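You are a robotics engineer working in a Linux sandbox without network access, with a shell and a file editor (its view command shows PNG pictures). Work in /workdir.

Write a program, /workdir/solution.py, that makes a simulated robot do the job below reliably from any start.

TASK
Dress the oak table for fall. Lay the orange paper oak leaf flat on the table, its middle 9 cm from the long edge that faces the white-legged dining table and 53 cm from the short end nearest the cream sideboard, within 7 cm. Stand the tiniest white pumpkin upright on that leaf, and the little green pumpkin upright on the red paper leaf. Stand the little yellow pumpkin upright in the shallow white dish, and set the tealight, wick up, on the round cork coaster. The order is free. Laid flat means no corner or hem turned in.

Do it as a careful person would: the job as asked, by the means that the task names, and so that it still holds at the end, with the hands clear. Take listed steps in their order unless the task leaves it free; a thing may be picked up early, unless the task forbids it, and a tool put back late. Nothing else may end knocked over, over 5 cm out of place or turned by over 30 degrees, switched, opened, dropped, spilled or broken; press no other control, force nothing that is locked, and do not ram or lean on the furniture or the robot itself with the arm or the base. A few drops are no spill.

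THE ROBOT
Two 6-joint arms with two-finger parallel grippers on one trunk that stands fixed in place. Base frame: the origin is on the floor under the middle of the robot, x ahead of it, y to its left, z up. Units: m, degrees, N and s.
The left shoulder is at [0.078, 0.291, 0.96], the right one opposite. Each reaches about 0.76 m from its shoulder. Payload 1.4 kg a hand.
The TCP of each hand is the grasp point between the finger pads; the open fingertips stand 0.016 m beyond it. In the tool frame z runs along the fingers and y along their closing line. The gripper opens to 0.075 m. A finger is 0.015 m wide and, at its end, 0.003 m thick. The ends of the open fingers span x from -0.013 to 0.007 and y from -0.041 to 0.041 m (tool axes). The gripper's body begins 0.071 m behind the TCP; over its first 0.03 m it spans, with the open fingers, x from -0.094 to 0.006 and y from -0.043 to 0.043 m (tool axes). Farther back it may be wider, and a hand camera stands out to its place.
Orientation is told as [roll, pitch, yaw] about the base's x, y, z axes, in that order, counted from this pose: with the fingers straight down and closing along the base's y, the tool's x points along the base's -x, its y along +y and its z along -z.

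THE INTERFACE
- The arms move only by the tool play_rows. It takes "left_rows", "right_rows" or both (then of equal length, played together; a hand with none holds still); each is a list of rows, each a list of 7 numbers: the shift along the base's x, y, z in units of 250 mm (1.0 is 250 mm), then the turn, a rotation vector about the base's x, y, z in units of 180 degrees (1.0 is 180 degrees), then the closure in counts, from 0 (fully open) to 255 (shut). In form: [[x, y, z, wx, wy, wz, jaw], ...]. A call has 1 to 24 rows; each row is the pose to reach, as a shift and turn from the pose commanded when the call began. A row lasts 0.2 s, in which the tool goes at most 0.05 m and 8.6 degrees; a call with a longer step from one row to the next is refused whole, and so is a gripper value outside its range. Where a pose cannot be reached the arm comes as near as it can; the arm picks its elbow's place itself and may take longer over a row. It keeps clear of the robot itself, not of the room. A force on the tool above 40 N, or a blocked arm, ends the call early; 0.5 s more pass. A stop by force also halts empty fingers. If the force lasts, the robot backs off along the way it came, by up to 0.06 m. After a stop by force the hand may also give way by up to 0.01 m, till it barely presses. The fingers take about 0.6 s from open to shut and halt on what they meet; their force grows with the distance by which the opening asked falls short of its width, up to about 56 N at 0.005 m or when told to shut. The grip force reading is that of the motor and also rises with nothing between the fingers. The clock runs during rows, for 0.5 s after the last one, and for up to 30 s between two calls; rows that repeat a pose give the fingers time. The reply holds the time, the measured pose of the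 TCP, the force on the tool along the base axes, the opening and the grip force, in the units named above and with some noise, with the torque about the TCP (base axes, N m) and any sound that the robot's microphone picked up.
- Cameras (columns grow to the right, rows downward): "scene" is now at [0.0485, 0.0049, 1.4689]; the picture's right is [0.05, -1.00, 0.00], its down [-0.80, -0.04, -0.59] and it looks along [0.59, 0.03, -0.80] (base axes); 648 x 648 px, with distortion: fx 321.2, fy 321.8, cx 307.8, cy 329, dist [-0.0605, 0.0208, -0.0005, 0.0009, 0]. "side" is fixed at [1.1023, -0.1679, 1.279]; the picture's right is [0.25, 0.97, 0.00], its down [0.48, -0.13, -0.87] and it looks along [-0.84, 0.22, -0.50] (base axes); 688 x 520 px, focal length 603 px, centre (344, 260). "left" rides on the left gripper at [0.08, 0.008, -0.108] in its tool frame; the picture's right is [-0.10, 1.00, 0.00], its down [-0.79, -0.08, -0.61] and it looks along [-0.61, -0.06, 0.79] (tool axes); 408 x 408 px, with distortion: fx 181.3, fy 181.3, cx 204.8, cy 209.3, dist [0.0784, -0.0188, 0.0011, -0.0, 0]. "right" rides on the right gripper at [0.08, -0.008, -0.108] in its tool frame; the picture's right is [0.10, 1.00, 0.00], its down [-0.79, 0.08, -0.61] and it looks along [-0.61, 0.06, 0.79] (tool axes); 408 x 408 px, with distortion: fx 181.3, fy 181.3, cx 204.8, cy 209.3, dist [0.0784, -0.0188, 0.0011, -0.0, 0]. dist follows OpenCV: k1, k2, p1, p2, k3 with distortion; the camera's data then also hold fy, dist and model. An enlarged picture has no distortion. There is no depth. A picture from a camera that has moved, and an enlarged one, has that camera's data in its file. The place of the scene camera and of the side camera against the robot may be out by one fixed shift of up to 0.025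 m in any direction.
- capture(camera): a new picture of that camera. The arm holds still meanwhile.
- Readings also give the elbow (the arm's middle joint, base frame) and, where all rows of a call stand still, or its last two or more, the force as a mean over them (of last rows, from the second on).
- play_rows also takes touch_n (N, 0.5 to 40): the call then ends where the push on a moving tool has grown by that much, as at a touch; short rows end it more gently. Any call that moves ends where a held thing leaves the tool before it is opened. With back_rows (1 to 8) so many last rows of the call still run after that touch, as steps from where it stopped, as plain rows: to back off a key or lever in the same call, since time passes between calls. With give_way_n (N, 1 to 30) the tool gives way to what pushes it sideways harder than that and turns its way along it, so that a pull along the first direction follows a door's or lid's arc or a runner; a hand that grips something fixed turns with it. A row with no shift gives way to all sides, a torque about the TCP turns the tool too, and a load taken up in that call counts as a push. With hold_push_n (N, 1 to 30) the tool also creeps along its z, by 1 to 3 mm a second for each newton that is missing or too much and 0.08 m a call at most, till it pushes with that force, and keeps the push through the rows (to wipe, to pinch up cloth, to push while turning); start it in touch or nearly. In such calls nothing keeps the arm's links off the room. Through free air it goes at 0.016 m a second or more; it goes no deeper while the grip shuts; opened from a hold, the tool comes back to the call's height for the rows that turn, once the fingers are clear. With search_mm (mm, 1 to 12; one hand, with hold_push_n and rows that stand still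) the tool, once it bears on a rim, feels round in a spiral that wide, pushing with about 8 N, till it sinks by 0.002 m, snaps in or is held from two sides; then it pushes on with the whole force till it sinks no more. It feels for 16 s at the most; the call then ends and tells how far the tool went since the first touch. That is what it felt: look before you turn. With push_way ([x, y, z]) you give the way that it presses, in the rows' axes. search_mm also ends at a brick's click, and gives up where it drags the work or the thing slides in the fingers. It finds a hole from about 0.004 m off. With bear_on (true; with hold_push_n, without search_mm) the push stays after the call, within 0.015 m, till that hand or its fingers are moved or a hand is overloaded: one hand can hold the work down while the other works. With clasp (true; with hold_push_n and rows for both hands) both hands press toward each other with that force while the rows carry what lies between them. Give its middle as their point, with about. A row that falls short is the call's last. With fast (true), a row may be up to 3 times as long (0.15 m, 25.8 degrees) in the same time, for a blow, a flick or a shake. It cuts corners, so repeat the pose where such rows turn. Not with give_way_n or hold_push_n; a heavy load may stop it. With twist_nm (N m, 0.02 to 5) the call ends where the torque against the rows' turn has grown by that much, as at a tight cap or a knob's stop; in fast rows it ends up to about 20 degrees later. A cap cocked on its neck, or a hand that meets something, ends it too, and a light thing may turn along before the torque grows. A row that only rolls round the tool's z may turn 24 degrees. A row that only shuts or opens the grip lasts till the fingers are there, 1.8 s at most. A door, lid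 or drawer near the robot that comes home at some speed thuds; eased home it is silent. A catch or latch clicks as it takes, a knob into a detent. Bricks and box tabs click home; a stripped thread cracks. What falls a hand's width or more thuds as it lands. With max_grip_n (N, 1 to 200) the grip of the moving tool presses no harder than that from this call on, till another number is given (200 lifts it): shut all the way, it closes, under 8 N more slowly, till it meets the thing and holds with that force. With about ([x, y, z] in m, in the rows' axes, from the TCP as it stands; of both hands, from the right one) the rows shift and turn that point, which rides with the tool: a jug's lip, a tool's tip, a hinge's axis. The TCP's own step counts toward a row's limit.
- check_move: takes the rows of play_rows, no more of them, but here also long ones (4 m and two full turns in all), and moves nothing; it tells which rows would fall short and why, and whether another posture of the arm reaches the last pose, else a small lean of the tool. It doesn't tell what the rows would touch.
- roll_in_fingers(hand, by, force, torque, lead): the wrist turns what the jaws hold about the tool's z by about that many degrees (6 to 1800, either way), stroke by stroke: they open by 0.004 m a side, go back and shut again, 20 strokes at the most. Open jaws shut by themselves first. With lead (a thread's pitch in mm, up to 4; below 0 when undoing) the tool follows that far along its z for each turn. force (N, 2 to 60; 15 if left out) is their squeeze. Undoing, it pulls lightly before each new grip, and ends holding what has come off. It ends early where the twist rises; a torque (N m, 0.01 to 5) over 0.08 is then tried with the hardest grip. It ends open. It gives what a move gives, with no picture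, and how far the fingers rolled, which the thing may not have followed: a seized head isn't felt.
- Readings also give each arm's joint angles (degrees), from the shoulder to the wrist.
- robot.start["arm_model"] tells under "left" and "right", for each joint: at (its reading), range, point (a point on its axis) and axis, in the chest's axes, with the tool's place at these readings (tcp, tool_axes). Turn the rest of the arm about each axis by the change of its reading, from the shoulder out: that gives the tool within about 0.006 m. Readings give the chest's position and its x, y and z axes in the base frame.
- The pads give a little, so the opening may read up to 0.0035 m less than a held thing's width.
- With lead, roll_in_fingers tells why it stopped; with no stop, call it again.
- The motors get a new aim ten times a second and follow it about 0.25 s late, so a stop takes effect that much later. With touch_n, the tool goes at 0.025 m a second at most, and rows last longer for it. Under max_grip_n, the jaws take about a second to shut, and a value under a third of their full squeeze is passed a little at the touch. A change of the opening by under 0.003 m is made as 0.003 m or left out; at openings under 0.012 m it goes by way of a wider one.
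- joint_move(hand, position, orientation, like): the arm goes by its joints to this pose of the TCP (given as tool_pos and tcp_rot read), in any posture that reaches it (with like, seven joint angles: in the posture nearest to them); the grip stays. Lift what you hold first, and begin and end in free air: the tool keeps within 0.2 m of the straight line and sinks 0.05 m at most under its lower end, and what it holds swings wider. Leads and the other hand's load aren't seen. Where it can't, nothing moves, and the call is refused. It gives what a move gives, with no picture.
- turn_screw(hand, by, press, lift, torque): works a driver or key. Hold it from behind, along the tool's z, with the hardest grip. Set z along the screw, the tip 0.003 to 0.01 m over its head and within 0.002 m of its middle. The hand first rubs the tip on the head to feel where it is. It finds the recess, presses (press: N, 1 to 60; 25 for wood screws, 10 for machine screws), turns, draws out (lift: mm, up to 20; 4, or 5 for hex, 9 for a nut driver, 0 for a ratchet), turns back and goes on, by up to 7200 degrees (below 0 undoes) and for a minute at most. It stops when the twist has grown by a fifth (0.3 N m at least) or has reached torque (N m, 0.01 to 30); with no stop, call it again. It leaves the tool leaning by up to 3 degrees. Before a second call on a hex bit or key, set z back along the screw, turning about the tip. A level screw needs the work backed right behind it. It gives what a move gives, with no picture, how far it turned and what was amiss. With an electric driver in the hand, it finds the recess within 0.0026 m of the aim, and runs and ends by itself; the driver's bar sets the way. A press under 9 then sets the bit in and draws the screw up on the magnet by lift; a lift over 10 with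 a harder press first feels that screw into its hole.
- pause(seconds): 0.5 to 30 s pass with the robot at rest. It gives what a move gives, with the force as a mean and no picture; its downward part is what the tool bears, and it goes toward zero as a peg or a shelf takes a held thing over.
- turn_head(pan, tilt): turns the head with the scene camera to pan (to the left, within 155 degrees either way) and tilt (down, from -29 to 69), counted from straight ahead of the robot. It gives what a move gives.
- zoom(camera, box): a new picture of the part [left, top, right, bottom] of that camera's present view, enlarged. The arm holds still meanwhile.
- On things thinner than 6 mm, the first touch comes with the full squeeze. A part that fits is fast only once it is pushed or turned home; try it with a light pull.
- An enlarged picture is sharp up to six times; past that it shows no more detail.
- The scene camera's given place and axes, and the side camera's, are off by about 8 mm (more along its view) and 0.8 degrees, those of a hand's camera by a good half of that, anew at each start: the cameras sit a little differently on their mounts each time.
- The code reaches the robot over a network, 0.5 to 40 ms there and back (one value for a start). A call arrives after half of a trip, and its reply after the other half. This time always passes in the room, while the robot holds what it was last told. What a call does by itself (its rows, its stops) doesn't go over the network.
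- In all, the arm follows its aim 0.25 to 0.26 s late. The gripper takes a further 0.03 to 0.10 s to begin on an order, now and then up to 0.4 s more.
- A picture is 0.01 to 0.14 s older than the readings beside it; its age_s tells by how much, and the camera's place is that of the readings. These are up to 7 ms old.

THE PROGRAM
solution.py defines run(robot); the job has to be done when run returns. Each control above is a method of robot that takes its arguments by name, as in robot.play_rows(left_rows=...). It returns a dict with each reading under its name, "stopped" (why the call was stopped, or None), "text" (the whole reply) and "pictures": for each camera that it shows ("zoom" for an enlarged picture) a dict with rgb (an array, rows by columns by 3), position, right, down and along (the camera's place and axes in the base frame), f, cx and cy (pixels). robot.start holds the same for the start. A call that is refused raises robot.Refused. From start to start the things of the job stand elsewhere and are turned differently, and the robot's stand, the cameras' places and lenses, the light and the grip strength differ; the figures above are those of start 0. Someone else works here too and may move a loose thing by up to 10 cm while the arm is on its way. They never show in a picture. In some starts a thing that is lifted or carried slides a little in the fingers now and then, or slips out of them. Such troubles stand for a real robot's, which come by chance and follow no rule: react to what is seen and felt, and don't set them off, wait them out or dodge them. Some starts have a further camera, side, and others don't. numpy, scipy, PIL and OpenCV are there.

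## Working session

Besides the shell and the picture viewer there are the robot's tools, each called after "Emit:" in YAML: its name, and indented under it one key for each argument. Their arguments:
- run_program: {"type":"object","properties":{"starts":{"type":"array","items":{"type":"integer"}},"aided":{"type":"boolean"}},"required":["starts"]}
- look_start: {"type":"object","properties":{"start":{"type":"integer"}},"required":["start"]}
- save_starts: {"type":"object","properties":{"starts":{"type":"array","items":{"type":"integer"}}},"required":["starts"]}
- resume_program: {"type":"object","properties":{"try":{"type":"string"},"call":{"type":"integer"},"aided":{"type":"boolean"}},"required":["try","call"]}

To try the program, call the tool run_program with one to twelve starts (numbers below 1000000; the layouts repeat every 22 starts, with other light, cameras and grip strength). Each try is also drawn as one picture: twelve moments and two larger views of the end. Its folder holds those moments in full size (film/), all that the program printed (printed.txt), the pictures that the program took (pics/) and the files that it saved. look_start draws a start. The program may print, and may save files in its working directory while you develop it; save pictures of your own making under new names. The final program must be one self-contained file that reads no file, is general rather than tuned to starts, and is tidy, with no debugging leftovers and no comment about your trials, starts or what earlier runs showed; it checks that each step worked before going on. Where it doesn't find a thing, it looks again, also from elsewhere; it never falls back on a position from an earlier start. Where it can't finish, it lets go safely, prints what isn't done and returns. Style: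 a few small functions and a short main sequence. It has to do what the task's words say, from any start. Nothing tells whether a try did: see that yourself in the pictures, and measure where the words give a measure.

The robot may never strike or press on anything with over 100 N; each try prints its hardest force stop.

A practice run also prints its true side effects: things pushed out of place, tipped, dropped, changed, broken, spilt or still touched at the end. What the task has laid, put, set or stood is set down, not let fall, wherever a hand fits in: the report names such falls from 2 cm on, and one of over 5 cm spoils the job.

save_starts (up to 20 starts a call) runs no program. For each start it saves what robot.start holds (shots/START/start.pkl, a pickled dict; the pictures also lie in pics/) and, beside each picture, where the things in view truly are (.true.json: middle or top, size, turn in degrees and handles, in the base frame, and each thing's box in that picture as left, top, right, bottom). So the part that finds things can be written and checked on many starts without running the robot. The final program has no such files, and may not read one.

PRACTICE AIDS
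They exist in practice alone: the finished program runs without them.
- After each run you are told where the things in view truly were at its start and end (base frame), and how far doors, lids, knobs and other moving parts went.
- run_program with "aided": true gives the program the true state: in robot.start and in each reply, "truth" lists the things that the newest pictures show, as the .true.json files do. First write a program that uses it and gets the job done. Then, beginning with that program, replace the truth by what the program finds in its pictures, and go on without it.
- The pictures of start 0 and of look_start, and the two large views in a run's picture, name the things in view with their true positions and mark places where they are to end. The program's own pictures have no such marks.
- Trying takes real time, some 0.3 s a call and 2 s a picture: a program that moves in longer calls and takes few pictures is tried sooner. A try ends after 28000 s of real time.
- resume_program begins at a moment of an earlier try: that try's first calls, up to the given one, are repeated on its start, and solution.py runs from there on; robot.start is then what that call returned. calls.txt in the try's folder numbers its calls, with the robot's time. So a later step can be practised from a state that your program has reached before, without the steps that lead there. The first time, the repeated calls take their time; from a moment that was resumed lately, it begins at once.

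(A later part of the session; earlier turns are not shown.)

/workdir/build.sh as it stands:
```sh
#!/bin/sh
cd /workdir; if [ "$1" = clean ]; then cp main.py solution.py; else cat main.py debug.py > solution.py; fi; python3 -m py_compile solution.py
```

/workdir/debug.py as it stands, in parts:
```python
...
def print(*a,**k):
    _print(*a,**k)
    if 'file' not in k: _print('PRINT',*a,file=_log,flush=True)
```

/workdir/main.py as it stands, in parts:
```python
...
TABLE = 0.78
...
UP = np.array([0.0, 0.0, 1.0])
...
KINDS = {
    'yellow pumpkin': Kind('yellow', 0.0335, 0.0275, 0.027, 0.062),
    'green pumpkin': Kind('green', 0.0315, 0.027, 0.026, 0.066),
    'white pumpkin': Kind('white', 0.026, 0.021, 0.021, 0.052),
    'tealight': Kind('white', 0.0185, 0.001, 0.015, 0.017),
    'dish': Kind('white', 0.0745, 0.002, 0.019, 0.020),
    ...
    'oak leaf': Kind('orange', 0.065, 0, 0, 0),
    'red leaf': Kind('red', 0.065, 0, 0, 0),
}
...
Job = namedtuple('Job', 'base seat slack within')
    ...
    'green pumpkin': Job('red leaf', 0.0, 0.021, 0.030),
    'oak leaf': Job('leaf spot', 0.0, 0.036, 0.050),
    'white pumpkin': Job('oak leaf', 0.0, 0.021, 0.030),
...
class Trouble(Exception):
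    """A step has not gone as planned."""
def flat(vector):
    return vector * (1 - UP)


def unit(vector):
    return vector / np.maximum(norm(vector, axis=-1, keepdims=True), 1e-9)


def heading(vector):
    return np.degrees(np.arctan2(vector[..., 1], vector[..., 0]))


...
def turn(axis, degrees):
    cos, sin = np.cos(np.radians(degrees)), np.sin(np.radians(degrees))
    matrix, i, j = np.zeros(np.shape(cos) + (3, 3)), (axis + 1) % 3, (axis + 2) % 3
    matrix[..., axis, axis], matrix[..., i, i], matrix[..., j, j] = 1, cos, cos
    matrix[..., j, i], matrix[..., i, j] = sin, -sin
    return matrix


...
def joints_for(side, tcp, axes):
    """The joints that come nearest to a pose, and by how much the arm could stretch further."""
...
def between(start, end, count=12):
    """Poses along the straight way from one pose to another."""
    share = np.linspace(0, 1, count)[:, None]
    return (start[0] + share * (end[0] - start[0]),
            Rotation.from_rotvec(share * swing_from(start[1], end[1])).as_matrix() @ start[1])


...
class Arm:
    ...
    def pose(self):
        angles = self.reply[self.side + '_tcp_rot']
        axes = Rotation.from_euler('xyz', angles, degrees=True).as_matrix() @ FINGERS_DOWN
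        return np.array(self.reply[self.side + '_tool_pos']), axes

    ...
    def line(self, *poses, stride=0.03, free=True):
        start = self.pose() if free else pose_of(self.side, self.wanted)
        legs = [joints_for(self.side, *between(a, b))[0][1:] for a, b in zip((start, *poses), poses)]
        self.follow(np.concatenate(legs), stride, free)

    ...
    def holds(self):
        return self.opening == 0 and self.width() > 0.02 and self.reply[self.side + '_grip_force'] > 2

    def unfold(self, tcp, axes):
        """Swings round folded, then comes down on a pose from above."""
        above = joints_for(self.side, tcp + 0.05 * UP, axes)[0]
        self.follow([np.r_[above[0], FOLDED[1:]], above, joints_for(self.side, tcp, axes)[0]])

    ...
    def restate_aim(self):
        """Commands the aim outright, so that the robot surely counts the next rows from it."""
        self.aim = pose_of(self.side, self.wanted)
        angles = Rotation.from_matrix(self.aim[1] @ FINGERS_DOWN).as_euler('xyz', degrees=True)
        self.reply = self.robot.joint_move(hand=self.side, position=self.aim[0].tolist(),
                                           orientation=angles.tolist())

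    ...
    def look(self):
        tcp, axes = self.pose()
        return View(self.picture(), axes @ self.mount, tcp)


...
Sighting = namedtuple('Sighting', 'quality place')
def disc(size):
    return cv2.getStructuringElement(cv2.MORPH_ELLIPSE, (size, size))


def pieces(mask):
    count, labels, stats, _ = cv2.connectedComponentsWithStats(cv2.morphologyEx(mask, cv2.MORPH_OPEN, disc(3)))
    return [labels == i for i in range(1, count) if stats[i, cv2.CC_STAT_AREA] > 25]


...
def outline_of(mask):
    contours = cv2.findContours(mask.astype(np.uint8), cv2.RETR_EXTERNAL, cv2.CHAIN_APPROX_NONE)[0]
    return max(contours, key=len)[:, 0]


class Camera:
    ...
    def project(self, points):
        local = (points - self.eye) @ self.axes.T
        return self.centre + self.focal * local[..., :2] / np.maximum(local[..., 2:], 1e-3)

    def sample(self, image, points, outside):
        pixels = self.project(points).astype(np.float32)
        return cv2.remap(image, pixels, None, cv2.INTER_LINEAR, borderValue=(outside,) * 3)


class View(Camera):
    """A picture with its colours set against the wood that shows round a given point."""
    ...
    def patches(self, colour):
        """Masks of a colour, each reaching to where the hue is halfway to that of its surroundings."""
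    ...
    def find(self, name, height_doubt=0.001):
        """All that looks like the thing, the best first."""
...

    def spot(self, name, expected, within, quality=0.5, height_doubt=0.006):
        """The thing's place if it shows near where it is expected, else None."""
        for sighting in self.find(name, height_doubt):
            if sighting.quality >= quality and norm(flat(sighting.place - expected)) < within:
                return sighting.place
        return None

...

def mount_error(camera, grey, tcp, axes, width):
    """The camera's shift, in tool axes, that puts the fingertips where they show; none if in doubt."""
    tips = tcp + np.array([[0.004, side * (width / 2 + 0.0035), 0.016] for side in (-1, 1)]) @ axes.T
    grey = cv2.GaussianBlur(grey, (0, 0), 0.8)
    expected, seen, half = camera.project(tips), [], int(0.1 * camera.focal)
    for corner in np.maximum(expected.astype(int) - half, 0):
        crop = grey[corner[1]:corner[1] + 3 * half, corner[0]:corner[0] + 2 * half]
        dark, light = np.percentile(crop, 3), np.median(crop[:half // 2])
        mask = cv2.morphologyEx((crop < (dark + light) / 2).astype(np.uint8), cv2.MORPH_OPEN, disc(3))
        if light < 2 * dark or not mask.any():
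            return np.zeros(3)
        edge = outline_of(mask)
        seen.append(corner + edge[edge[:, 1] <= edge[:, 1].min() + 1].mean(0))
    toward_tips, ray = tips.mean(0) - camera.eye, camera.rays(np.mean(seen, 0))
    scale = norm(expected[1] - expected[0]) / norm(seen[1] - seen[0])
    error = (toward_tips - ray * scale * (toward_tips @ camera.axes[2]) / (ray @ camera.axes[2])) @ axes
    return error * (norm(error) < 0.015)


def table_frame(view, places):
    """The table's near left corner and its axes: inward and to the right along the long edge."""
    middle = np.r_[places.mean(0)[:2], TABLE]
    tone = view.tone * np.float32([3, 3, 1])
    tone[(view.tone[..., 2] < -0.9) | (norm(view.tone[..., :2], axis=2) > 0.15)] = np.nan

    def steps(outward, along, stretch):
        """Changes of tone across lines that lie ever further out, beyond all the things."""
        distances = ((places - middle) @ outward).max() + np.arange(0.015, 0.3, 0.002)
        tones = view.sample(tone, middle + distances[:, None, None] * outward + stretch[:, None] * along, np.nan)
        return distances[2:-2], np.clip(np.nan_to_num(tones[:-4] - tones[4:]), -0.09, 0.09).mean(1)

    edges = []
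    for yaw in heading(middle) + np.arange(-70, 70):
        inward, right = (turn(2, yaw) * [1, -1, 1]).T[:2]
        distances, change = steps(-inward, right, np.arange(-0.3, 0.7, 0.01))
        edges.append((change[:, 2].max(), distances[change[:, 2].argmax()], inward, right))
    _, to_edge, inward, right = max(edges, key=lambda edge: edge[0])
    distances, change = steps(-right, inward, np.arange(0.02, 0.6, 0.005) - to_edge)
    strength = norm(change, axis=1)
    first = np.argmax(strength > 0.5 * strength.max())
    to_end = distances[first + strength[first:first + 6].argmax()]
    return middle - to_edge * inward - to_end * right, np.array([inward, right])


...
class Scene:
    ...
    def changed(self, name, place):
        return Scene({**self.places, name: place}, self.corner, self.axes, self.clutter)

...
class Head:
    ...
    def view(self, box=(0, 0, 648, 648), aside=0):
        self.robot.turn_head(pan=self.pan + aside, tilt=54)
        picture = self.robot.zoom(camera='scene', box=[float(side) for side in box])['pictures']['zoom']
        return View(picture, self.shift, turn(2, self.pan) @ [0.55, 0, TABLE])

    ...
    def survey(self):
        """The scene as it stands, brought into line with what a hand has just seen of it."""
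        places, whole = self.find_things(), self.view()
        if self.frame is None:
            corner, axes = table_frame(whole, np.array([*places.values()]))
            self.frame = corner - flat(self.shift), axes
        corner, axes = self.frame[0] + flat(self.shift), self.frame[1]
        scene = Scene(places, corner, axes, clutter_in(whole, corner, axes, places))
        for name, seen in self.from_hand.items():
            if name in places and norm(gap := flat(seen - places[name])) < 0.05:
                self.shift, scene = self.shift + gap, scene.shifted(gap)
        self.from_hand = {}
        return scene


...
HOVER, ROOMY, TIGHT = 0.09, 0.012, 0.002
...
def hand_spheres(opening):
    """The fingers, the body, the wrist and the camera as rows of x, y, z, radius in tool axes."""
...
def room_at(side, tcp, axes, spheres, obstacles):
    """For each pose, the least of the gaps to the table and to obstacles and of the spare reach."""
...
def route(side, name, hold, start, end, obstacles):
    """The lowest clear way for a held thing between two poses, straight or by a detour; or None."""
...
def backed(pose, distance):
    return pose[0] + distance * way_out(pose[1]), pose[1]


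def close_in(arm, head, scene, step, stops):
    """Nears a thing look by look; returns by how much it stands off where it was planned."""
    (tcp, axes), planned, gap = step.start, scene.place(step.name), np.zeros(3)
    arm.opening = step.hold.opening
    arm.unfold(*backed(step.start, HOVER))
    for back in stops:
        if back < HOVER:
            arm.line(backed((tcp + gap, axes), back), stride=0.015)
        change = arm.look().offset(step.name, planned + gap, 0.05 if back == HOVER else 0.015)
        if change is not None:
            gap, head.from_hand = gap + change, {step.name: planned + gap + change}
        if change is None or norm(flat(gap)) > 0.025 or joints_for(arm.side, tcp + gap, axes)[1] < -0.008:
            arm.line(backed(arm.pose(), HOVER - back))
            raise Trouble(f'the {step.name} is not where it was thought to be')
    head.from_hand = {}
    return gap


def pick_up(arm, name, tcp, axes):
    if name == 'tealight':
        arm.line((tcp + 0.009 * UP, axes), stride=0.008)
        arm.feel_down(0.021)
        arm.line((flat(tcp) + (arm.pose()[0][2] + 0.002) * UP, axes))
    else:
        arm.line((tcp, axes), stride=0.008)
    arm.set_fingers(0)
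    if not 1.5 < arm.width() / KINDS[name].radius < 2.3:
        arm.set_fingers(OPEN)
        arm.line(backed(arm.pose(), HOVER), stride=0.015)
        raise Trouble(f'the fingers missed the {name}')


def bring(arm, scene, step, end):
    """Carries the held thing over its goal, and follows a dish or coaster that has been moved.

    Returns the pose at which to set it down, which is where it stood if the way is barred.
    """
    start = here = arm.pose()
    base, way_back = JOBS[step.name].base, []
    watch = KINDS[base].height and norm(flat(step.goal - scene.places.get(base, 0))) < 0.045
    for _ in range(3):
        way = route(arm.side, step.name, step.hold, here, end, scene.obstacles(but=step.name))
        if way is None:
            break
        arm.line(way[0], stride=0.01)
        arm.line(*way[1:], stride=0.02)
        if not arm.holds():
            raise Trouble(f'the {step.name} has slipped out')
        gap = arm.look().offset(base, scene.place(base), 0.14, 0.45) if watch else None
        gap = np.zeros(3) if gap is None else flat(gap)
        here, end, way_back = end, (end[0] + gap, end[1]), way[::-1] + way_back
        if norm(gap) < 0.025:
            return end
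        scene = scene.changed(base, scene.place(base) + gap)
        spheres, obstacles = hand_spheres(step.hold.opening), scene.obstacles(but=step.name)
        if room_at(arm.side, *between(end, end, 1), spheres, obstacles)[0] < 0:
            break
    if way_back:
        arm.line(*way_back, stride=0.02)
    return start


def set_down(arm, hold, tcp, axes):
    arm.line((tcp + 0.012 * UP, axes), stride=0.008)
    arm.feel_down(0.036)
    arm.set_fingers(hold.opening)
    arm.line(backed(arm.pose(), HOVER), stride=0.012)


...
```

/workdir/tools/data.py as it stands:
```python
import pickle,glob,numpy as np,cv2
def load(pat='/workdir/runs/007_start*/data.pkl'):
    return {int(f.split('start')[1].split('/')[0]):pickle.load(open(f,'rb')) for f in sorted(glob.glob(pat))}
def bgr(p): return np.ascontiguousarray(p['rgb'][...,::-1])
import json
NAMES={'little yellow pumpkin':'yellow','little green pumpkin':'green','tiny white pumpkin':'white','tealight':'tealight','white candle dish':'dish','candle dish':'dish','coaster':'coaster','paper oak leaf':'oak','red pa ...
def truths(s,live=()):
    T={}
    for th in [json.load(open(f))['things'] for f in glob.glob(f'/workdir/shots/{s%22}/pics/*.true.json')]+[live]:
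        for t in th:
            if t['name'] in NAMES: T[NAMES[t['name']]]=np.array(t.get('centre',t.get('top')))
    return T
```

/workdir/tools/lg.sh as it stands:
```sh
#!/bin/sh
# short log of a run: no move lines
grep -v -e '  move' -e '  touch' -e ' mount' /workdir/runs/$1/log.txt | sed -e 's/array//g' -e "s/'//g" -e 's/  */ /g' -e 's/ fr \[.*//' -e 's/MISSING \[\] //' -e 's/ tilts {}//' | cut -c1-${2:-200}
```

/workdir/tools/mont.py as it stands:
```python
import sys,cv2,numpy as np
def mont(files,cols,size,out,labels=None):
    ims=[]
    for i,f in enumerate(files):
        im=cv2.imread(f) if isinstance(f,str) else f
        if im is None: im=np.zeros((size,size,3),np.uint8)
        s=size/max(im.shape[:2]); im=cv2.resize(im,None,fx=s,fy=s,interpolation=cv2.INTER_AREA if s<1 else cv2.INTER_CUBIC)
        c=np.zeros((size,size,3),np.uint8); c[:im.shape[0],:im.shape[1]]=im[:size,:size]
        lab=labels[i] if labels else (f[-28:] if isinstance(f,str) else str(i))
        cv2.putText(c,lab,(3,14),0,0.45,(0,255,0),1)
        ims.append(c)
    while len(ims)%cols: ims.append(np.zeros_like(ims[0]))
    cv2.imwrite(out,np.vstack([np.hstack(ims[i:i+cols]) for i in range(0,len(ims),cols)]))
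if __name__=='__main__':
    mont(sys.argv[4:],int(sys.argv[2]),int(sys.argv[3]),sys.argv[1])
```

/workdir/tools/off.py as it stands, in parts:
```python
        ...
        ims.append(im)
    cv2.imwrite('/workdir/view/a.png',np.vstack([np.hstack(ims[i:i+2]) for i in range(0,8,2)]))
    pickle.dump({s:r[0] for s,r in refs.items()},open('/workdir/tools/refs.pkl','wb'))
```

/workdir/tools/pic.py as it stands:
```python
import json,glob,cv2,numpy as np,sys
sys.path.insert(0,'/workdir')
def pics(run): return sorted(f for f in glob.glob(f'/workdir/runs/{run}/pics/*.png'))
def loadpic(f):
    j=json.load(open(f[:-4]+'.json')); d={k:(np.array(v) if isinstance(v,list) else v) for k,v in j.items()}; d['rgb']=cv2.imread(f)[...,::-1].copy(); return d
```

```bash
cd /workdir && tools/lg.sh 013_start10 210 | sed -n 2,24p; echo; tools/lg.sh 013_start20 210 | grep -e tealight -e 'white' | head -22; echo;  tools/lg.sh 013_start15 200 | grep -e tealight | head -22; grep -h mount runs/013*/log.txt | cut -c10-60 | tr '\n' ' '
```

```text
[32 36s] survey shift [0. 0. 3.5] yel[ -8. -14.] dis[ -7. -12.] coa gre[ -9. -15.] whi[ -7. -16.] oak[ -7. -18.] red[ -5. -18.] tea[ -6. -15.] off {tea: 218, gre: 179, oak: 179, whi: 256, yel: 162}
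[38 56s] spot dish (([ 5.8, 24.8, -3.3]), dz -2.7, vs true, ([-1., 13.])) q [0.96]
[42 60s] survey shift [ 5.9 24.8 3.5] yel[-2. 11.] dis[-1. 13.] coa[-2. 10.] oak[-1. 7.] gre[-3. 11.] whi[-0. 9.] red[1. 7.] tea[ 0. 10.] off {tea: 218, gre: 179, oak: 179, whi: 256, yel: 162}
[42 60s] STEP carry green pumpkin left room 24 tilt 20 roll 0 from [557.2 171.3 808.9] to [477.8 329.3 780. ]
[45 70s] spot green pumpkin (([-3.1, -4.4, -8.5]), dz -8.8, vs true, ([-6., 6.])) q [1.0]
[47 72s] spot green pumpkin (([ 3.9, -4.1, 3. ]), dz -5.8, vs true, ([-2., 2.])) q [1.0]
[49 73s] spot green pumpkin (([ 1.3, -0.3, 0.6]), dz -5.2, vs true, ([-1., 2.])) q [1.0]
[52 77s] fingers 0 w 61.8 7.0
[61 86s] felt True z 802.6
[63 88s] fingers 0.075 w 74.8 0.0
[73 104s] survey shift [ 5.9 24.8 3.5] yel[-2. 11.] gre[-1. 9.] dis[-1. 13.] coa[-2. 10.] whi[-0. 9.] oak[-1. 7.] red[-1. 6.] tea[0. 9.] off {tea: 218, gre: 12, oak: 179, whi: 256, yel: 162}
[73 104s] STEP carry yellow pumpkin left room 16 tilt 15 roll 0 from [330.5 249.2 810.9] to [429.9 118.8 786. ]
[76 117s] spot yellow pumpkin (([-6.7, -6.4, -2. ]), dz -1.5, vs true, ([-4., 7.])) q [1.0]
[78 118s] spot yellow pumpkin None q [1.0]
PRINT Trouble: the yellow pumpkin is not where it was thought to be
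[86 131s] survey shift [55.4 27.8 3.5] yel[47. 15.] gre[49. 12.] dis[48. 16.] coa[48. 13.] oak[48. 10.] whi[49. 12.] red[48. 9.] tea[50. 13.] off {tea: 218, gre: 13, oak: 179, whi: 256, yel: 195}
[86 131s] STEP carry yellow pumpkin left room 16 tilt 20 roll 0 from [326.1 245.7 810.7] to [479.5 121.7 786. ]
[89 146s] spot yellow pumpkin None q [1.0]
PRINT Trouble: the yellow pumpkin is not where it was thought to be
[97 161s] survey shift [55.4 27.8 3.5] yel[47. 15.] gre[49. 12.] dis[48. 16.] coa[48. 13.] oak[48. 9.] whi[49. 12.] red[48. 9.] tea[50. 12.] off {tea: 218, gre: 13, oak: 179, whi: 257, yel: 195}
[97 161s] STEP carry yellow pumpkin left room 16 tilt 15 roll 0 from [324.8 244.9 810.9] to [479.1 121.6 786. ]
[100 174s] spot yellow pumpkin None q [1.0]
PRINT Trouble: the yellow pumpkin is not where it was thought to be

[59 93s] STEP carry white pumpkin right room 24 tilt 20 roll 0 from [485.3 -15.6 804.3] to [ 475.4 -188.5 780. ]
[62 106s] spot white pumpkin (([-0.1, 19.9, 6.6]), dz 6.8, vs true, ([-2., 13.])) q [0.88]
[64 108s] spot white pumpkin None q [0.96]
PRINT Trouble: the white pumpkin is not where it was thought to be
[72 123s] STEP carry white pumpkin right room 24 tilt 30 roll 0 from [570.9 -35.7 803.4] to [ 475.9 -188.8 780. ]
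[75 136s] spot white pumpkin (([ 1. , 16.5, 7.6]), dz 7.5, vs true, ([-0., 9.])) q [0.96]
[77 138s] spot white pumpkin (([-1.3, -2.6, 0.4]), dz 7.9, vs true, ([-2., 7.])) q [0.92]
[79 140s] spot white pumpkin (([ 0.7, -1.2, -0.7]), dz 7.2, vs true, ([-1., 5.])) q [1.0]
[161 260s] STEP carry tealight right room 10 tilt 50 roll 0 from [ 664. -119.3 796.4] to [689. -14.6 786. ]
[164 269s] spot tealight (([-17.8, -6.1, 17.1]), dz 18.6, vs true, ([-19., -12.])) q [0.83]
[166 271s] spot tealight (([-7. , -4.6, 10.9]), dz 12.4, vs true, ([-12., -5.])) q [0.5]
[168 272s] spot tealight None q []
PRINT Trouble: the tealight is not where it was thought to be
[178 289s] STEP carry tealight right room 5 tilt 52 roll 0 from [ 656.9 -109. 796.1] to [696.5 -2.9 786. ]
[181 299s] spot tealight (([-16.1, 0.6, 15.3]), dz 16.8, vs true, ([-22., 1.])) q [0.88]
[183 300s] spot tealight None q []
PRINT Trouble: the tealight is not where it was thought to be
[193 317s] STEP carry tealight right room 5 tilt 52 roll 0 from [ 656.2 -105.4 796. ] to [695.7 0.8 786. ]
[196 327s] spot tealight (([-16.8, -4.2, 16.2]), dz 17.6, vs true, ([-24., -0.])) q [0.79]
[198 328s] spot tealight None q [0.46]
PRINT Trouble: the tealight is not where it was thought to be
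[208 345s] STEP carry tealight right room 5 tilt 52 roll 0 from [ 656.2 -104.6 796. ] to [696. -0.1 786. ]

[148 230s] STEP carry tealight right room 4 tilt 52 roll 0 from [ 651.4 -119. 795.9] to [682.8 30.3 786. ]
[151 239s] spot tealight (([-4.6, 4.6, 4. ]), dz 5.4, vs true, ([-7., -1.])) q [1.0]
[153 241s] spot tealight (([-1.1, 0.2, 3. ]), dz 4.3, vs true, ([-7., -0.])) q [0.67]
[155 242s] spot tealight None q [0.42]
PRINT Trouble: the tealight is not where it was thought to be
[165 258s] STEP carry tealight right room 4 tilt 52 roll 0 from [ 646.1 -112.1 795.9] to [678.4 35.8 786. ]
[168 268s] spot tealight (([0.8, 1. , 2.6]), dz 4.0, vs true, ([-6., 1.])) q [1.0]
[170 269s] spot tealight (([7.3, 3.8, 0.3]), dz 1.6, vs true, ([0., 4.])) q [0.62]
[172 270s] spot tealight None q [0.38]
PRINT Trouble: the tealight is not where it was thought to be
[182 287s] STEP carry tealight right room 4 tilt 52 roll 0 from [ 646. -111.8 795.9] to [678.2 36. 786. ]
[185 296s] spot tealight (([2.2, 2. , 2.1]), dz 3.5, vs true, ([-5., 2.])) q [1.0]
[187 298s] spot tealight (([3.6, 2.5, 1.2]), dz 2.6, vs true, ([-4., 3.])) q [0.54]
[189 299s] spot tealight None q [0.42]
PRINT Trouble: the tealight is not where it was thought to be
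[199 316s] STEP carry tealight right room 4 tilt 52 roll 0 from [ 645.5 -110.9 795.9] to [678. 37. 786.]
[202 325s] spot tealight (([ 0.5, -0.8, 3. ]), dz 4.3, vs true, ([-7., 1.])) q [0.92]
[204 327s] spot tealight (([-5.2, -3.9, 5. ]), dz 6.3, vs true, ([-12., -3.])) q [0.62]
[206 328s] spot tealight (([-1.7, -4.9, 3.4]), dz 4.8, vs true, ([-8., -5.])) q [0.58]
  mount [ 0.3 -0.6 -1.6]   mount [ 3.2 -1.  -4.8]   mount [ 1.8 -5.2 -5.1]   mount [-2.3  3.2 -4.3]  mount [ 0.8 -5.9 -1.6]   mount [-3.7  0.1 -0.6]   mount [ 3.9  5.3 -3.7]   mount [ 8.3 -4.5 -6.6]   mount [2.  0.8 0.4]   mount [ 1.5  0.4 -1.4] 
```

```bash
cd /workdir/tools && cat > t11.py <<'E'
from pic import *; import main as M
from mont import mont
ims=[];labs=[]
for run,T in (('013_start20',[.672,-.108,.795]),('013_start15',[.661,-.108,.795])):
    n=0
    for f in pics(run):
        p=loadpic(f)
        if 'position' not in p or not 'zoom' in f: continue
        if p['position'][2]>0.95 or np.linalg.norm(p['position']-T)>0.22 or p['along'][2]<-0.2: continue
        v=M.View(p,0,np.array(T)); c=v.project(np.array(T)).astype(int)
        im=p['rgb'][...,::-1].copy(); im=cv2.resize(im,None,fx=3,fy=3,interpolation=cv2.INTER_CUBIC)
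        for x in v.patches('white'):
            for q in M.outline_of(x): cv2.circle(im,(int(q[0]*3+1),int(q[1]*3+1)),0,(0,0,255),-1)
        cv2.circle(im,(int(c[0]*3),int(c[1]*3)),2,(0,255,0),-1)
        ims.append(im[c[1]*3-160:c[1]*3+160,c[0]*3-160:c[0]*3+160]); labs.append(run[-2:]+f[-13:-9]); n+=1
        if n==4: break
mont(ims,4,320,'/workdir/view/a.png',labs)
E
python3 t11.py
```

```text
(no output)
```

View /workdir/view/a.png

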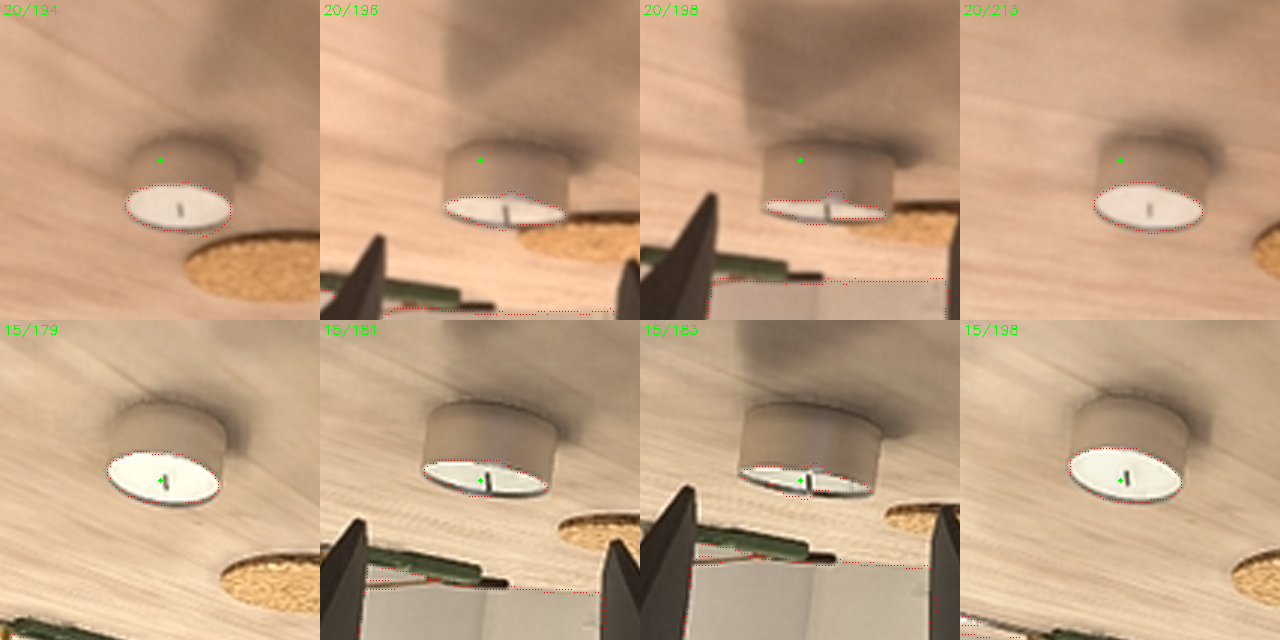

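```bash
cd /workdir/tools && cat > t12.py <<'E'
from pic import *; import main as M
from main import *
np.set_printoptions(precision=1,suppress=True)
def wax(v,expected,within):
    mask=np.any([np.zeros(v.blind.shape,bool),*v.patches('white')],0)
    across=unit(np.cross(expected-v.eye,UP)); out=[]
    for group in pieces(cv2.dilate(mask.astype(np.uint8),disc(7))):
        rays=v.rays(np.argwhere(group&mask)[:,::-1])
        place=v.eye+unit(rays.mean(0))*0.037/(np.ptp(rays@across)+1/v.focal)
        if norm(place-expected)<within: out.append(place)
    return out
for run,T,mt in (('013_start20',[.672,-.108,.795],[8.3,-4.5,-6.6]),('013_start15',[.661,-.108,.795],[1.5,.4,-1.4]),('013_start21',[.524,-.199,.795],[-3.7,.1,-.6]),('013_start19',[.507,.296,.795],[1.8,-5.2,-5.1])):
    n=0; T=np.array(T)
    for f in pics(run):
        p=loadpic(f)
        if 'position' not in p or not 'zoom' in f: continue
        if p['position'][2]>1.0 or np.linalg.norm(p['position']-T)>0.24: continue
        cam=np.array([p['right'],p['down'],p['along']]); sg=1 if run[-2:]!='19' else -1
        loc=np.array([[sg*.1,1,0],[-.79,sg*.08,-.61],[-.61,sg*.06,.79]]); axes=cam.T@loc
        v=M.View(p,axes@np.array(mt)/1000,T); s=v.spot('tealight',T,.05,.3)
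        print(run,f[-12:-9],f'el {np.degrees(np.arcsin(unit(v.eye-T)[2])):.0f}','fit',None if s is None else (s-T)*1000,'wax',[(x-T)*1000 for x in wax(v,T,.05)]); n+=1
        if n==7: break
E
python3 t12.py | sed 's/array//g'
```

```text
013_start20 098 el 23 fit [-35.6   2.6  21.6] wax [([-17.4,   2.1,  13.8])]
013_start20 162 el 15 fit None wax []
013_start20 164 el 10 fit None wax []
013_start20 194 el 24 fit [-18.4 -11.9  18.4] wax [([-8.1, -2.6, 12.4])]
013_start20 196 el 14 fit [-12.3  -5.3  12.3] wax [([-6. ,  0.2, 10.4])]
013_start20 198 el 10 fit None wax [([-0.4,  4.4,  9.2])]
013_start20 213 el 22 fit [-21.8   0.8  16.6] wax [([-12. ,   2.8,  12.3])]
013_start15 179 el 23 fit [-4.8 -2.9  0.3] wax [([-6.4, -4.4,  0.5])]
013_start15 181 el 13 fit [-5.5 -2.1 -0.7] wax [([-1.4,  0.2, -2. ])]
013_start15 183 el 9 fit [-3.5 -0.1 -1. ] wax [([ 0.5,  1.5, -1.8])]
013_start15 198 el 24 fit [-4.9 -1.4 -0.8] wax [([-5.9, -2.2, -1. ])]
013_start15 200 el 13 fit [-2.1 -0.7 -1.9] wax [([-2.9, -0.3, -2.4])]
013_start15 202 el 9 fit [ 0.7 -0.2 -2.1] wax [([ 1.9,  1.7, -2.9])]
013_start15 216 el 24 fit [-2.9  0.2 -1.7] wax [([-6.5, -2.1, -0.5])]
013_start21 052 el 30 fit [-6.5  2.7 13.6] wax [([-5. ,  2.2, 11.8])]
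013_start21 055 el 22 fit [-3.4 -0.1  9.7] wax [([-4.5,  0.1,  9.4])]
013_start21 057 el 18 fit [1.  0.  9.2] wax [([-3.4,  0.6,  9.8])]
013_start21 073 el 29 fit None wax []
013_start21 156 el 36 fit None wax []
013_start21 158 el 33 fit None wax []
013_start19 051 el 47 fit [-9.9 -1.8 -0.3] wax [([-19.2,  -0.1,   9. ])]
013_start19 053 el 39 fit [-4.  -1.  -0.6] wax [([-12.5,   0.7,   5.5])]
013_start19 056 el 38 fit [-3.2 -1.4 -0.1] wax [([-10.2,   0.2,   4.3])]
013_start19 071 el 37 fit None wax []
013_start19 159 el 31 fit [ -6.7  40.4 -16.8] wax []
013_start19 161 el 30 fit None wax []
```

```bash
cd /workdir && tools/lg.sh 013_start19 230 | grep -e survey -e STEP -e felt | sed -n 2,14p; python3 - <<'E'
import sys; sys.path.insert(0,'tools')
from mont import mont
import glob
print(sorted(glob.glob('runs/013_start19/film/*'))[:20])
E
```

```text
[39 50s] survey shift [-11.7 -14.6 -0. ] gre[-11. -13.] whi[ -7. -10.] tea[-7. -9.] coa[ -9. -11.] oak[-4. -9.] red[ -7. -15.] dis[ -6. -10.] yel[ -6. -14.] off {tea: 172, gre: 159, oak: 127, whi: 336, yel: 156}
[39 50s] STEP carry tealight left room 24 tilt 20 roll 0 from [495.2 288.2 798.9] to [528.3 456.3 786. ]
[53 68s] felt True z 793.0
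[65 81s] felt True z 799.9
[75 96s] survey shift [-11.7 -14.6 -0. ] gre[-11. -13.] whi[ -7. -10.] coa[ -9. -11.] oak[-4. -9.] tea[ -8. -11.] red[ -7. -15.] dis[ -6. -10.] yel[ -5. -14.] off {tea: 0, gre: 159, oak: 127, whi: 336, yel: 156}
[75 96s] STEP carry green pumpkin left room 24 tilt 20 roll 0 from [484.9 579.4 808.6] to [328.8 590.5 780. ]
[94 121s] felt True z 806.8
[105 136s] survey shift [-11.7 -14.6 -0. ] gre[ -8. -13.] whi[ -7. -10.] coa[ -9. -11.] tea[ -8. -11.] oak[-4. -9.] red[ -7. -15.] dis[ -6. -10.] yel[ -5. -14.] off {tea: 1, gre: 3, oak: 127, whi: 336, yel: 156}
[105 136s] STEP slide oak leaf left room 24 tilt 30 roll 0 from [586.9 65.3 792.4] to [520.2 131.8 780. ]
[115 154s] felt True z 792.8
[128 177s] survey shift [-11.7 -14.6 -0. ] gre[ -8. -13.] whi[ -7. -10.] tea[ -8. -11.] coa[ -9. -11.] red[ -6. -14.] oak[ -7. -10.] dis[ -6. -10.] yel[ -6. -15.] off {tea: 1, gre: 3, oak: 6, whi: 222, yel: 156}
[128 177s] STEP carry white pumpkin left room 24 tilt 20 roll 0 from [438.2 333.5 803.8] to [524.5 127.8 780. ]
[146 203s] felt True z 801.2
['runs/013_start19/film/00_0s.png', 'runs/013_start19/film/01_21s.png', 'runs/013_start19/film/02_38s.png', 'runs/013_start19/film/03_56s.png', 'runs/013_start19/film/04_73s.png', 'runs/013_start19/film/05_90s.png', 'runs/013_start19/film/06_108s.png', 'runs/013_start19/film/07_130s.png', 'runs/013_start19/film/08_160s.png', 'runs/013_start19/film/09_193s.png', 'runs/013_start19/film/10_227s.png', 'runs/013_start19/film/11_260s.png']
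```

View /workdir/runs/013_start19/film.png

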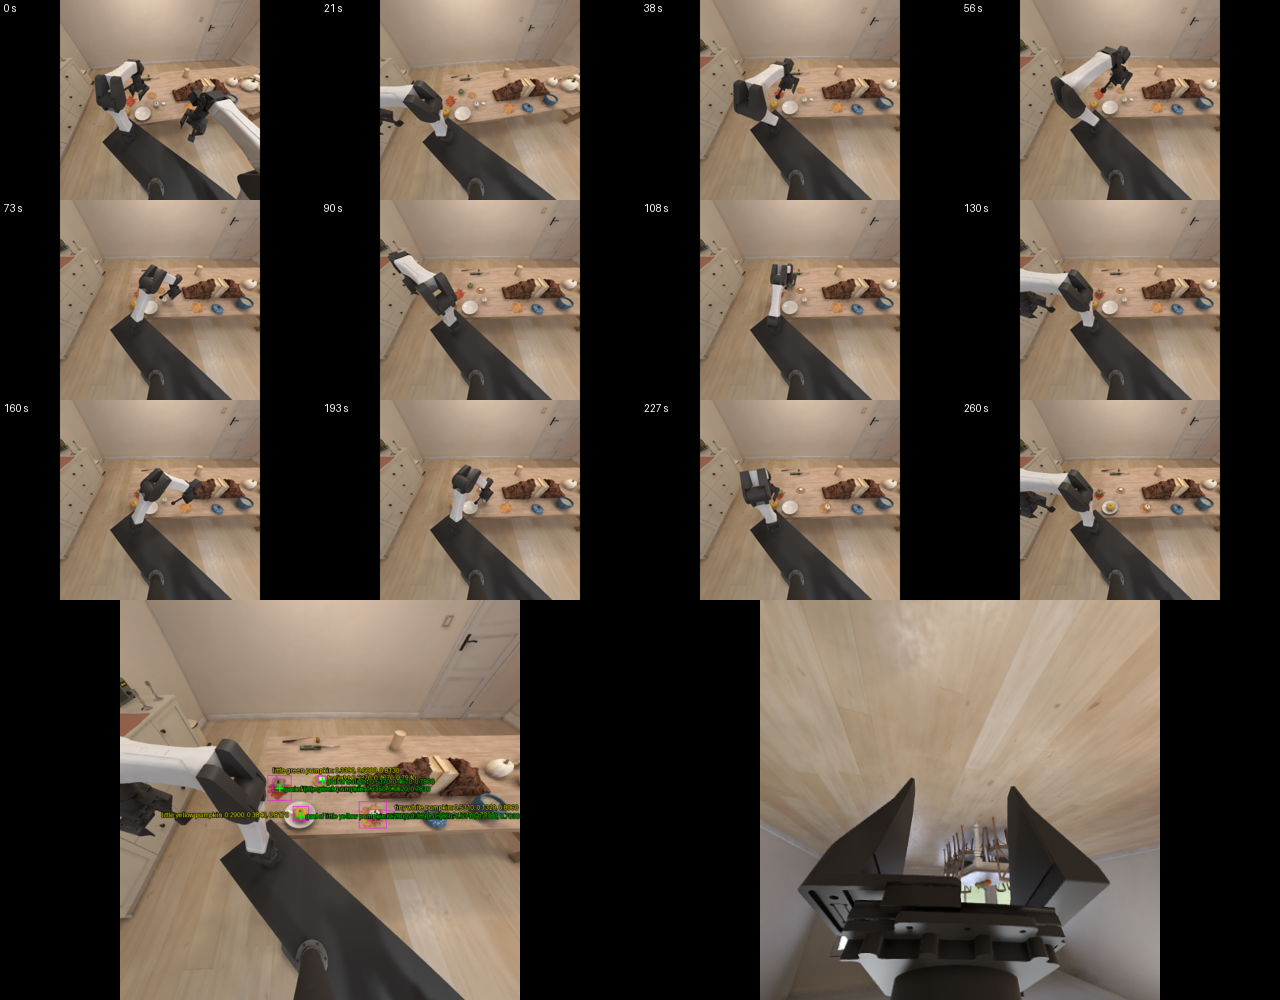

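```bash
cd /workdir/tools && cat > t13.py <<'E'
from pic import *; import main as M
from main import *
from mont import mont
import data
np.set_printoptions(precision=1,suppress=True)
def whole_pics(run):
    out=[]
    for f in pics(run):
        if 'zoom' not in f: continue
        p=loadpic(f)
        if p['position'][2]>1.4: out.append((f,p))
        if len(out)>14: break
    fmin=min(p['f'] for f,p in out)
    return [(f,p) for f,p in out if p['f']<fmin*1.05]
LONG={'yellow':'yellow pumpkin','green':'green pumpkin','white':'white pumpkin','tealight':'tealight','dish':'dish','coaster':'coaster','oak':'oak leaf','red':'red leaf'}
def setup(run):
    s=int(run.split('start')[1]); T=data.truths(s); f,p=whole_pics(run)[1]
    v=View(p,0,turn(2,heading(p['along']))@[.55,0,TABLE])
    d=v.find('dish')[0].place; rel=T['dish']-d
    P=np.array([T[k]-rel for k in LONG if k in T])
    return v,p,P,T['goal']-flat(rel)
if __name__=='__main__':
    v,p,P,goal=setup('013_start19'); c,ax=table_frame(v,P); print((c+[.09,.53]@ax-goal)*1000)
    cells=c+np.dstack(np.mgrid[.9:-.1:-.002,-.3:.7:.002])@ax
    tone=v.tone*np.float32([3,3,1]); tone[(v.tone[...,2]<-.9)|(norm(v.tone[...,:2],axis=2)>.15)]=np.nan
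    a=v.sample(p['rgb'][...,::-1].copy(),cells,0); b=np.clip(np.nan_to_num(v.sample(tone,cells,np.nan),nan=-1)*300+128,0,255).astype(np.uint8)
    mont([a,b],2,500,'/workdir/view/a.png')
E
python3 t13.py
```

```text
[ 37.2 -37.    0. ]
```

View /workdir/view/a.png

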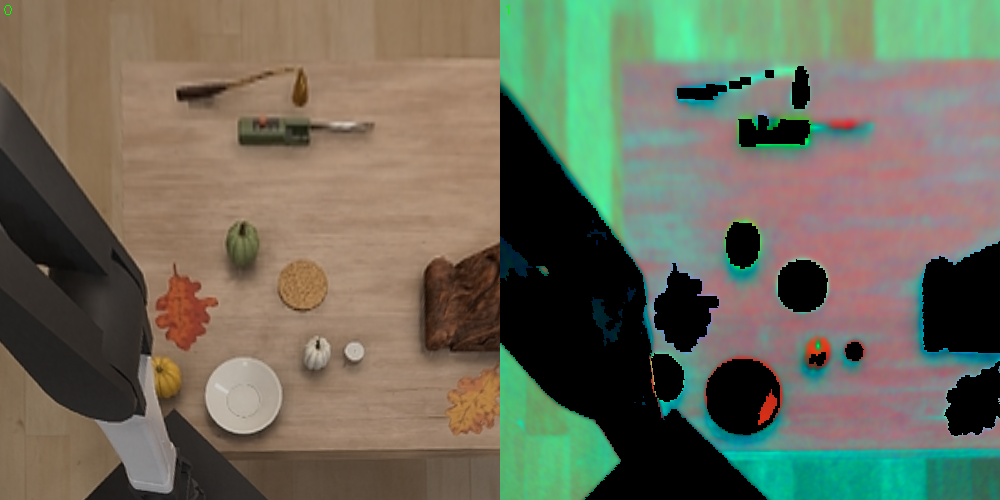

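```bash
cd /workdir && cat > /tmp/ed.py <<'E'
s=open('/workdir/main.py').read()
def rep(a,b,count=1):
    global s
    assert s.count(a)==count,(s.count(a),a[:80])
    s=s.replace(a,b)
def block(start,end,new):
    global s
    i=s.index(start); j=s.index(end,i+1) if end else len(s)
    s=s[:i]+new+s[j:]
def save(): open('/workdir/main.py','w').write(s)
E
cp /tmp/ed.py tools/ed.py; cat > /tmp/e2.py <<'E'
exec(open('/workdir/tools/ed.py').read())
rep('''    tone[(view.tone[..., 2] < -0.9) | (norm(view.tone[..., :2], axis=2) > 0.15)] = np.nan
''','''    no_wood = (view.tone[..., 2] < -0.9) | (norm(view.tone[..., :2], axis=2) > 0.15)
    tone[cv2.dilate(no_wood.astype(np.uint8), disc(7)) > 0] = np.nan
''')
rep("np.arange(0.02, 0.6, 0.005) - to_edge","np.arange(0.02, 0.74, 0.005) - to_edge")
block("    def spot(self","def mount_error(",'''    def fit_sliver(self, kind, expected):
        """Ranges a white top by its width alone, which still holds when it is seen edge-on."""
        mask = np.any([np.zeros_like(self.blind), *self.patches(kind.colour)], 0)
        across = unit(np.cross(expected - self.eye, UP))
        for group in pieces(cv2.dilate(mask.astype(np.uint8), disc(7))):
            rays = self.rays(np.argwhere(group & mask)[:, ::-1])
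            width = np.ptp(rays @ across) + 0.5 / self.focal
            place = self.eye + unit(rays.mean(0)) * 2 * kind.radius / width
            yield Sighting(abs(place[2] - expected[2]) < 0.025, place)

    def spot(self, name, expected, within, quality=0.5, height_doubt=0.006):
        """The thing's place if it shows near where it is expected, else None."""
        edge_on = name == 'tealight' and unit(self.eye - expected)[2] < 0.45
        for sighting in self.fit_sliver(KINDS[name], expected) if edge_on else self.find(name, height_doubt):
            if sighting.quality >= quality and norm(flat(sighting.place - expected)) < within:
                return sighting.place
        return None


''')
block("def close_in(","def pick_up(",'''def close_in(arm, head, scene, step, stops):
    """Nears a thing look by look; returns by how much it stands off where it was planned."""
    (tcp, axes), planned, gap = step.start, scene.place(step.name), np.zeros(3)
    arm.opening = step.hold.opening
    arm.unfold(*backed(step.start, HOVER))
    for back in stops:
        if back < HOVER:
            arm.line(backed((tcp + gap, axes), back), stride=0.015)
        seen = arm.look().spot(step.name, planned + gap, 0.07 if back == HOVER else 0.018)
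        gap = gap if seen is None else seen - planned
        if seen is None or norm(flat(gap)) > 0.028 or joints_for(arm.side, tcp + gap, axes)[1] < -0.008:
            head.from_hand = {} if seen is None else {step.name: seen}
            arm.line(backed(arm.pose(), HOVER - back))
            raise Trouble(f'the {step.name} is not where it was thought to be')
    head.shift += flat(gap)
    return gap


''')
rep('''norm(gap := flat(seen - places[name])) < 0.05:''','''norm(gap := flat(seen - places[name])) < 0.07:''')
block("def bring(","def set_down(",'''def bring(arm, scene, step, end):
    """Carries the held thing over its goal, and follows the dish if that has been moved.

    Returns the pose at which to set it down, which is where it stood if the way is barred.
    """
    start = here = arm.pose()
    into_dish, way_back = norm(flat(step.goal - scene.places.get('dish', 0))) < 0.045, []
    for _ in range(3):
        way = route(arm.side, step.name, step.hold, here, end, scene.obstacles(but=step.name))
        if way is None:
            break
        arm.line(way[0], stride=0.01)
        arm.line(*way[1:], stride=0.02)
        if not arm.holds():
            raise Trouble(f'the {step.name} has slipped out')
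        seen = arm.look().spot('dish', scene.place('dish'), 0.14, 0.45) if into_dish else None
        gap = np.zeros(3) if seen is None else flat(seen - scene.place('dish'))
        here, end, way_back = end, (end[0] + gap, end[1]), way[::-1] + way_back
        if norm(gap) < 0.025:
            return end
        scene = scene.changed('dish', scene.place('dish') + gap)
        spheres, obstacles = hand_spheres(step.hold.opening), scene.obstacles(but=step.name)
        if room_at(arm.side, *between(end, end, 1), spheres, obstacles)[0] < 0:
            break
    if way_back:
        arm.line(*way_back, stride=0.02)
    return start


''')
rep("Job('leaf spot', 0.0, 0.036, 0.050)","Job('leaf spot', 0.0, 0.036, 0.045)")
save()
E
python3 /tmp/e2.py; cd tools; cat > t14.py <<'E'
from t13 import *
import glob,os
for run in sorted(os.path.basename(x) for x in glob.glob('/workdir/runs/01*')):
    try: v,p,P,goal=setup(run)
    except Exception as e: print(run,'skip',e); continue
    c,ax=table_frame(v,P); print(run,((c+[.09,.53]@ax-goal)@ax.T*1000),end=' | ')
A=data.load()
for s in A:
    p=A[s]['D'][1]['pic']; T=data.truths(s); v=View(p,0,turn(2,heading(np.array(p['along'])))@[.55,0,TABLE])
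    rel=T['dish']-v.find('dish')[0].place; P=np.array([T[k]-rel for k in LONG if k in T])
    c,ax=table_frame(v,P); print(s,((c+[.09,.53]@ax-T['goal']+flat(rel))@ax.T*1000),end=' | ')
E
python3 t14.py
```

```text
010_start1 [0.6 4. ] | 011_start0 skip min() iterable argument is empty
012_start10 [-1.7  3.4] | 012_start15 [0.1 8.1] | 012_start19 [ 2.6 -3.5] | 012_start36 [ 5.3 -4.1] | 013_start10 [-1.6  3.4] | 013_start15 [0.3 6.1] | 013_start19 [ 2.5 -1.5] | 013_start20 [-0.1  6.1] | 013_start21 [5.6 7.9] | 1 [1.7 4. ] | 10 [-1.6  5.4] | 15 [2.  6.2] | 19 [ 0.4 -3.5] | 36 [ 5.2 -2. ] | 4 [3.8 9.7] | 43 [3.9 9.8] | 6 [-3.4 -4.4] | 
```

```bash
cd /workdir && ./build.sh && cat > tools/res.py <<'E'
"""one line per try from the debug log"""
import sys,glob,re
for d in sorted(glob.glob(f'/workdir/runs/{sys.argv[1]}_*'),key=lambda x:int(x.split('start')[1])):
    L=open(d+'/log.txt').read().split('\n'); out=[]
    for l in L:
        if m:=re.search(r'STEP (\w+) (\w+)( \w+)? (left|right) room (\d+) tilt (\d+) roll (-?\d+)',l): out.append(f"{m[2][:3]}{'~' if m[1]=='slide' else ''}.{m[4][0]}{m[6]}"+(f'r{m[7]}' if int(m[7]) else '')+(f'({m[5]})' if int(m[5])<12 else ''))
        elif 'Trouble' in l: out.append('!'+('slip' if 'left the tool' in l else 'moved' if 'not where' in l else l[15:60]))
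        elif 'felt False' in l: out.append('?nofeel')
        elif 'SOUND' in l: out.append('SOUND')
        elif 'MISSING' in l and 'MISSING []' not in l: out.append('miss'+re.search(r'MISSING (\[.*?\])',l)[1])
    sv=[l for l in L if 'survey' in l]
    print(d.split('/')[-1][4:],' '.join(out),'|',re.sub("[' ]",'',sv[-1].split(' off ')[1]) if sv else '')
E
```

```text
(no output)
```

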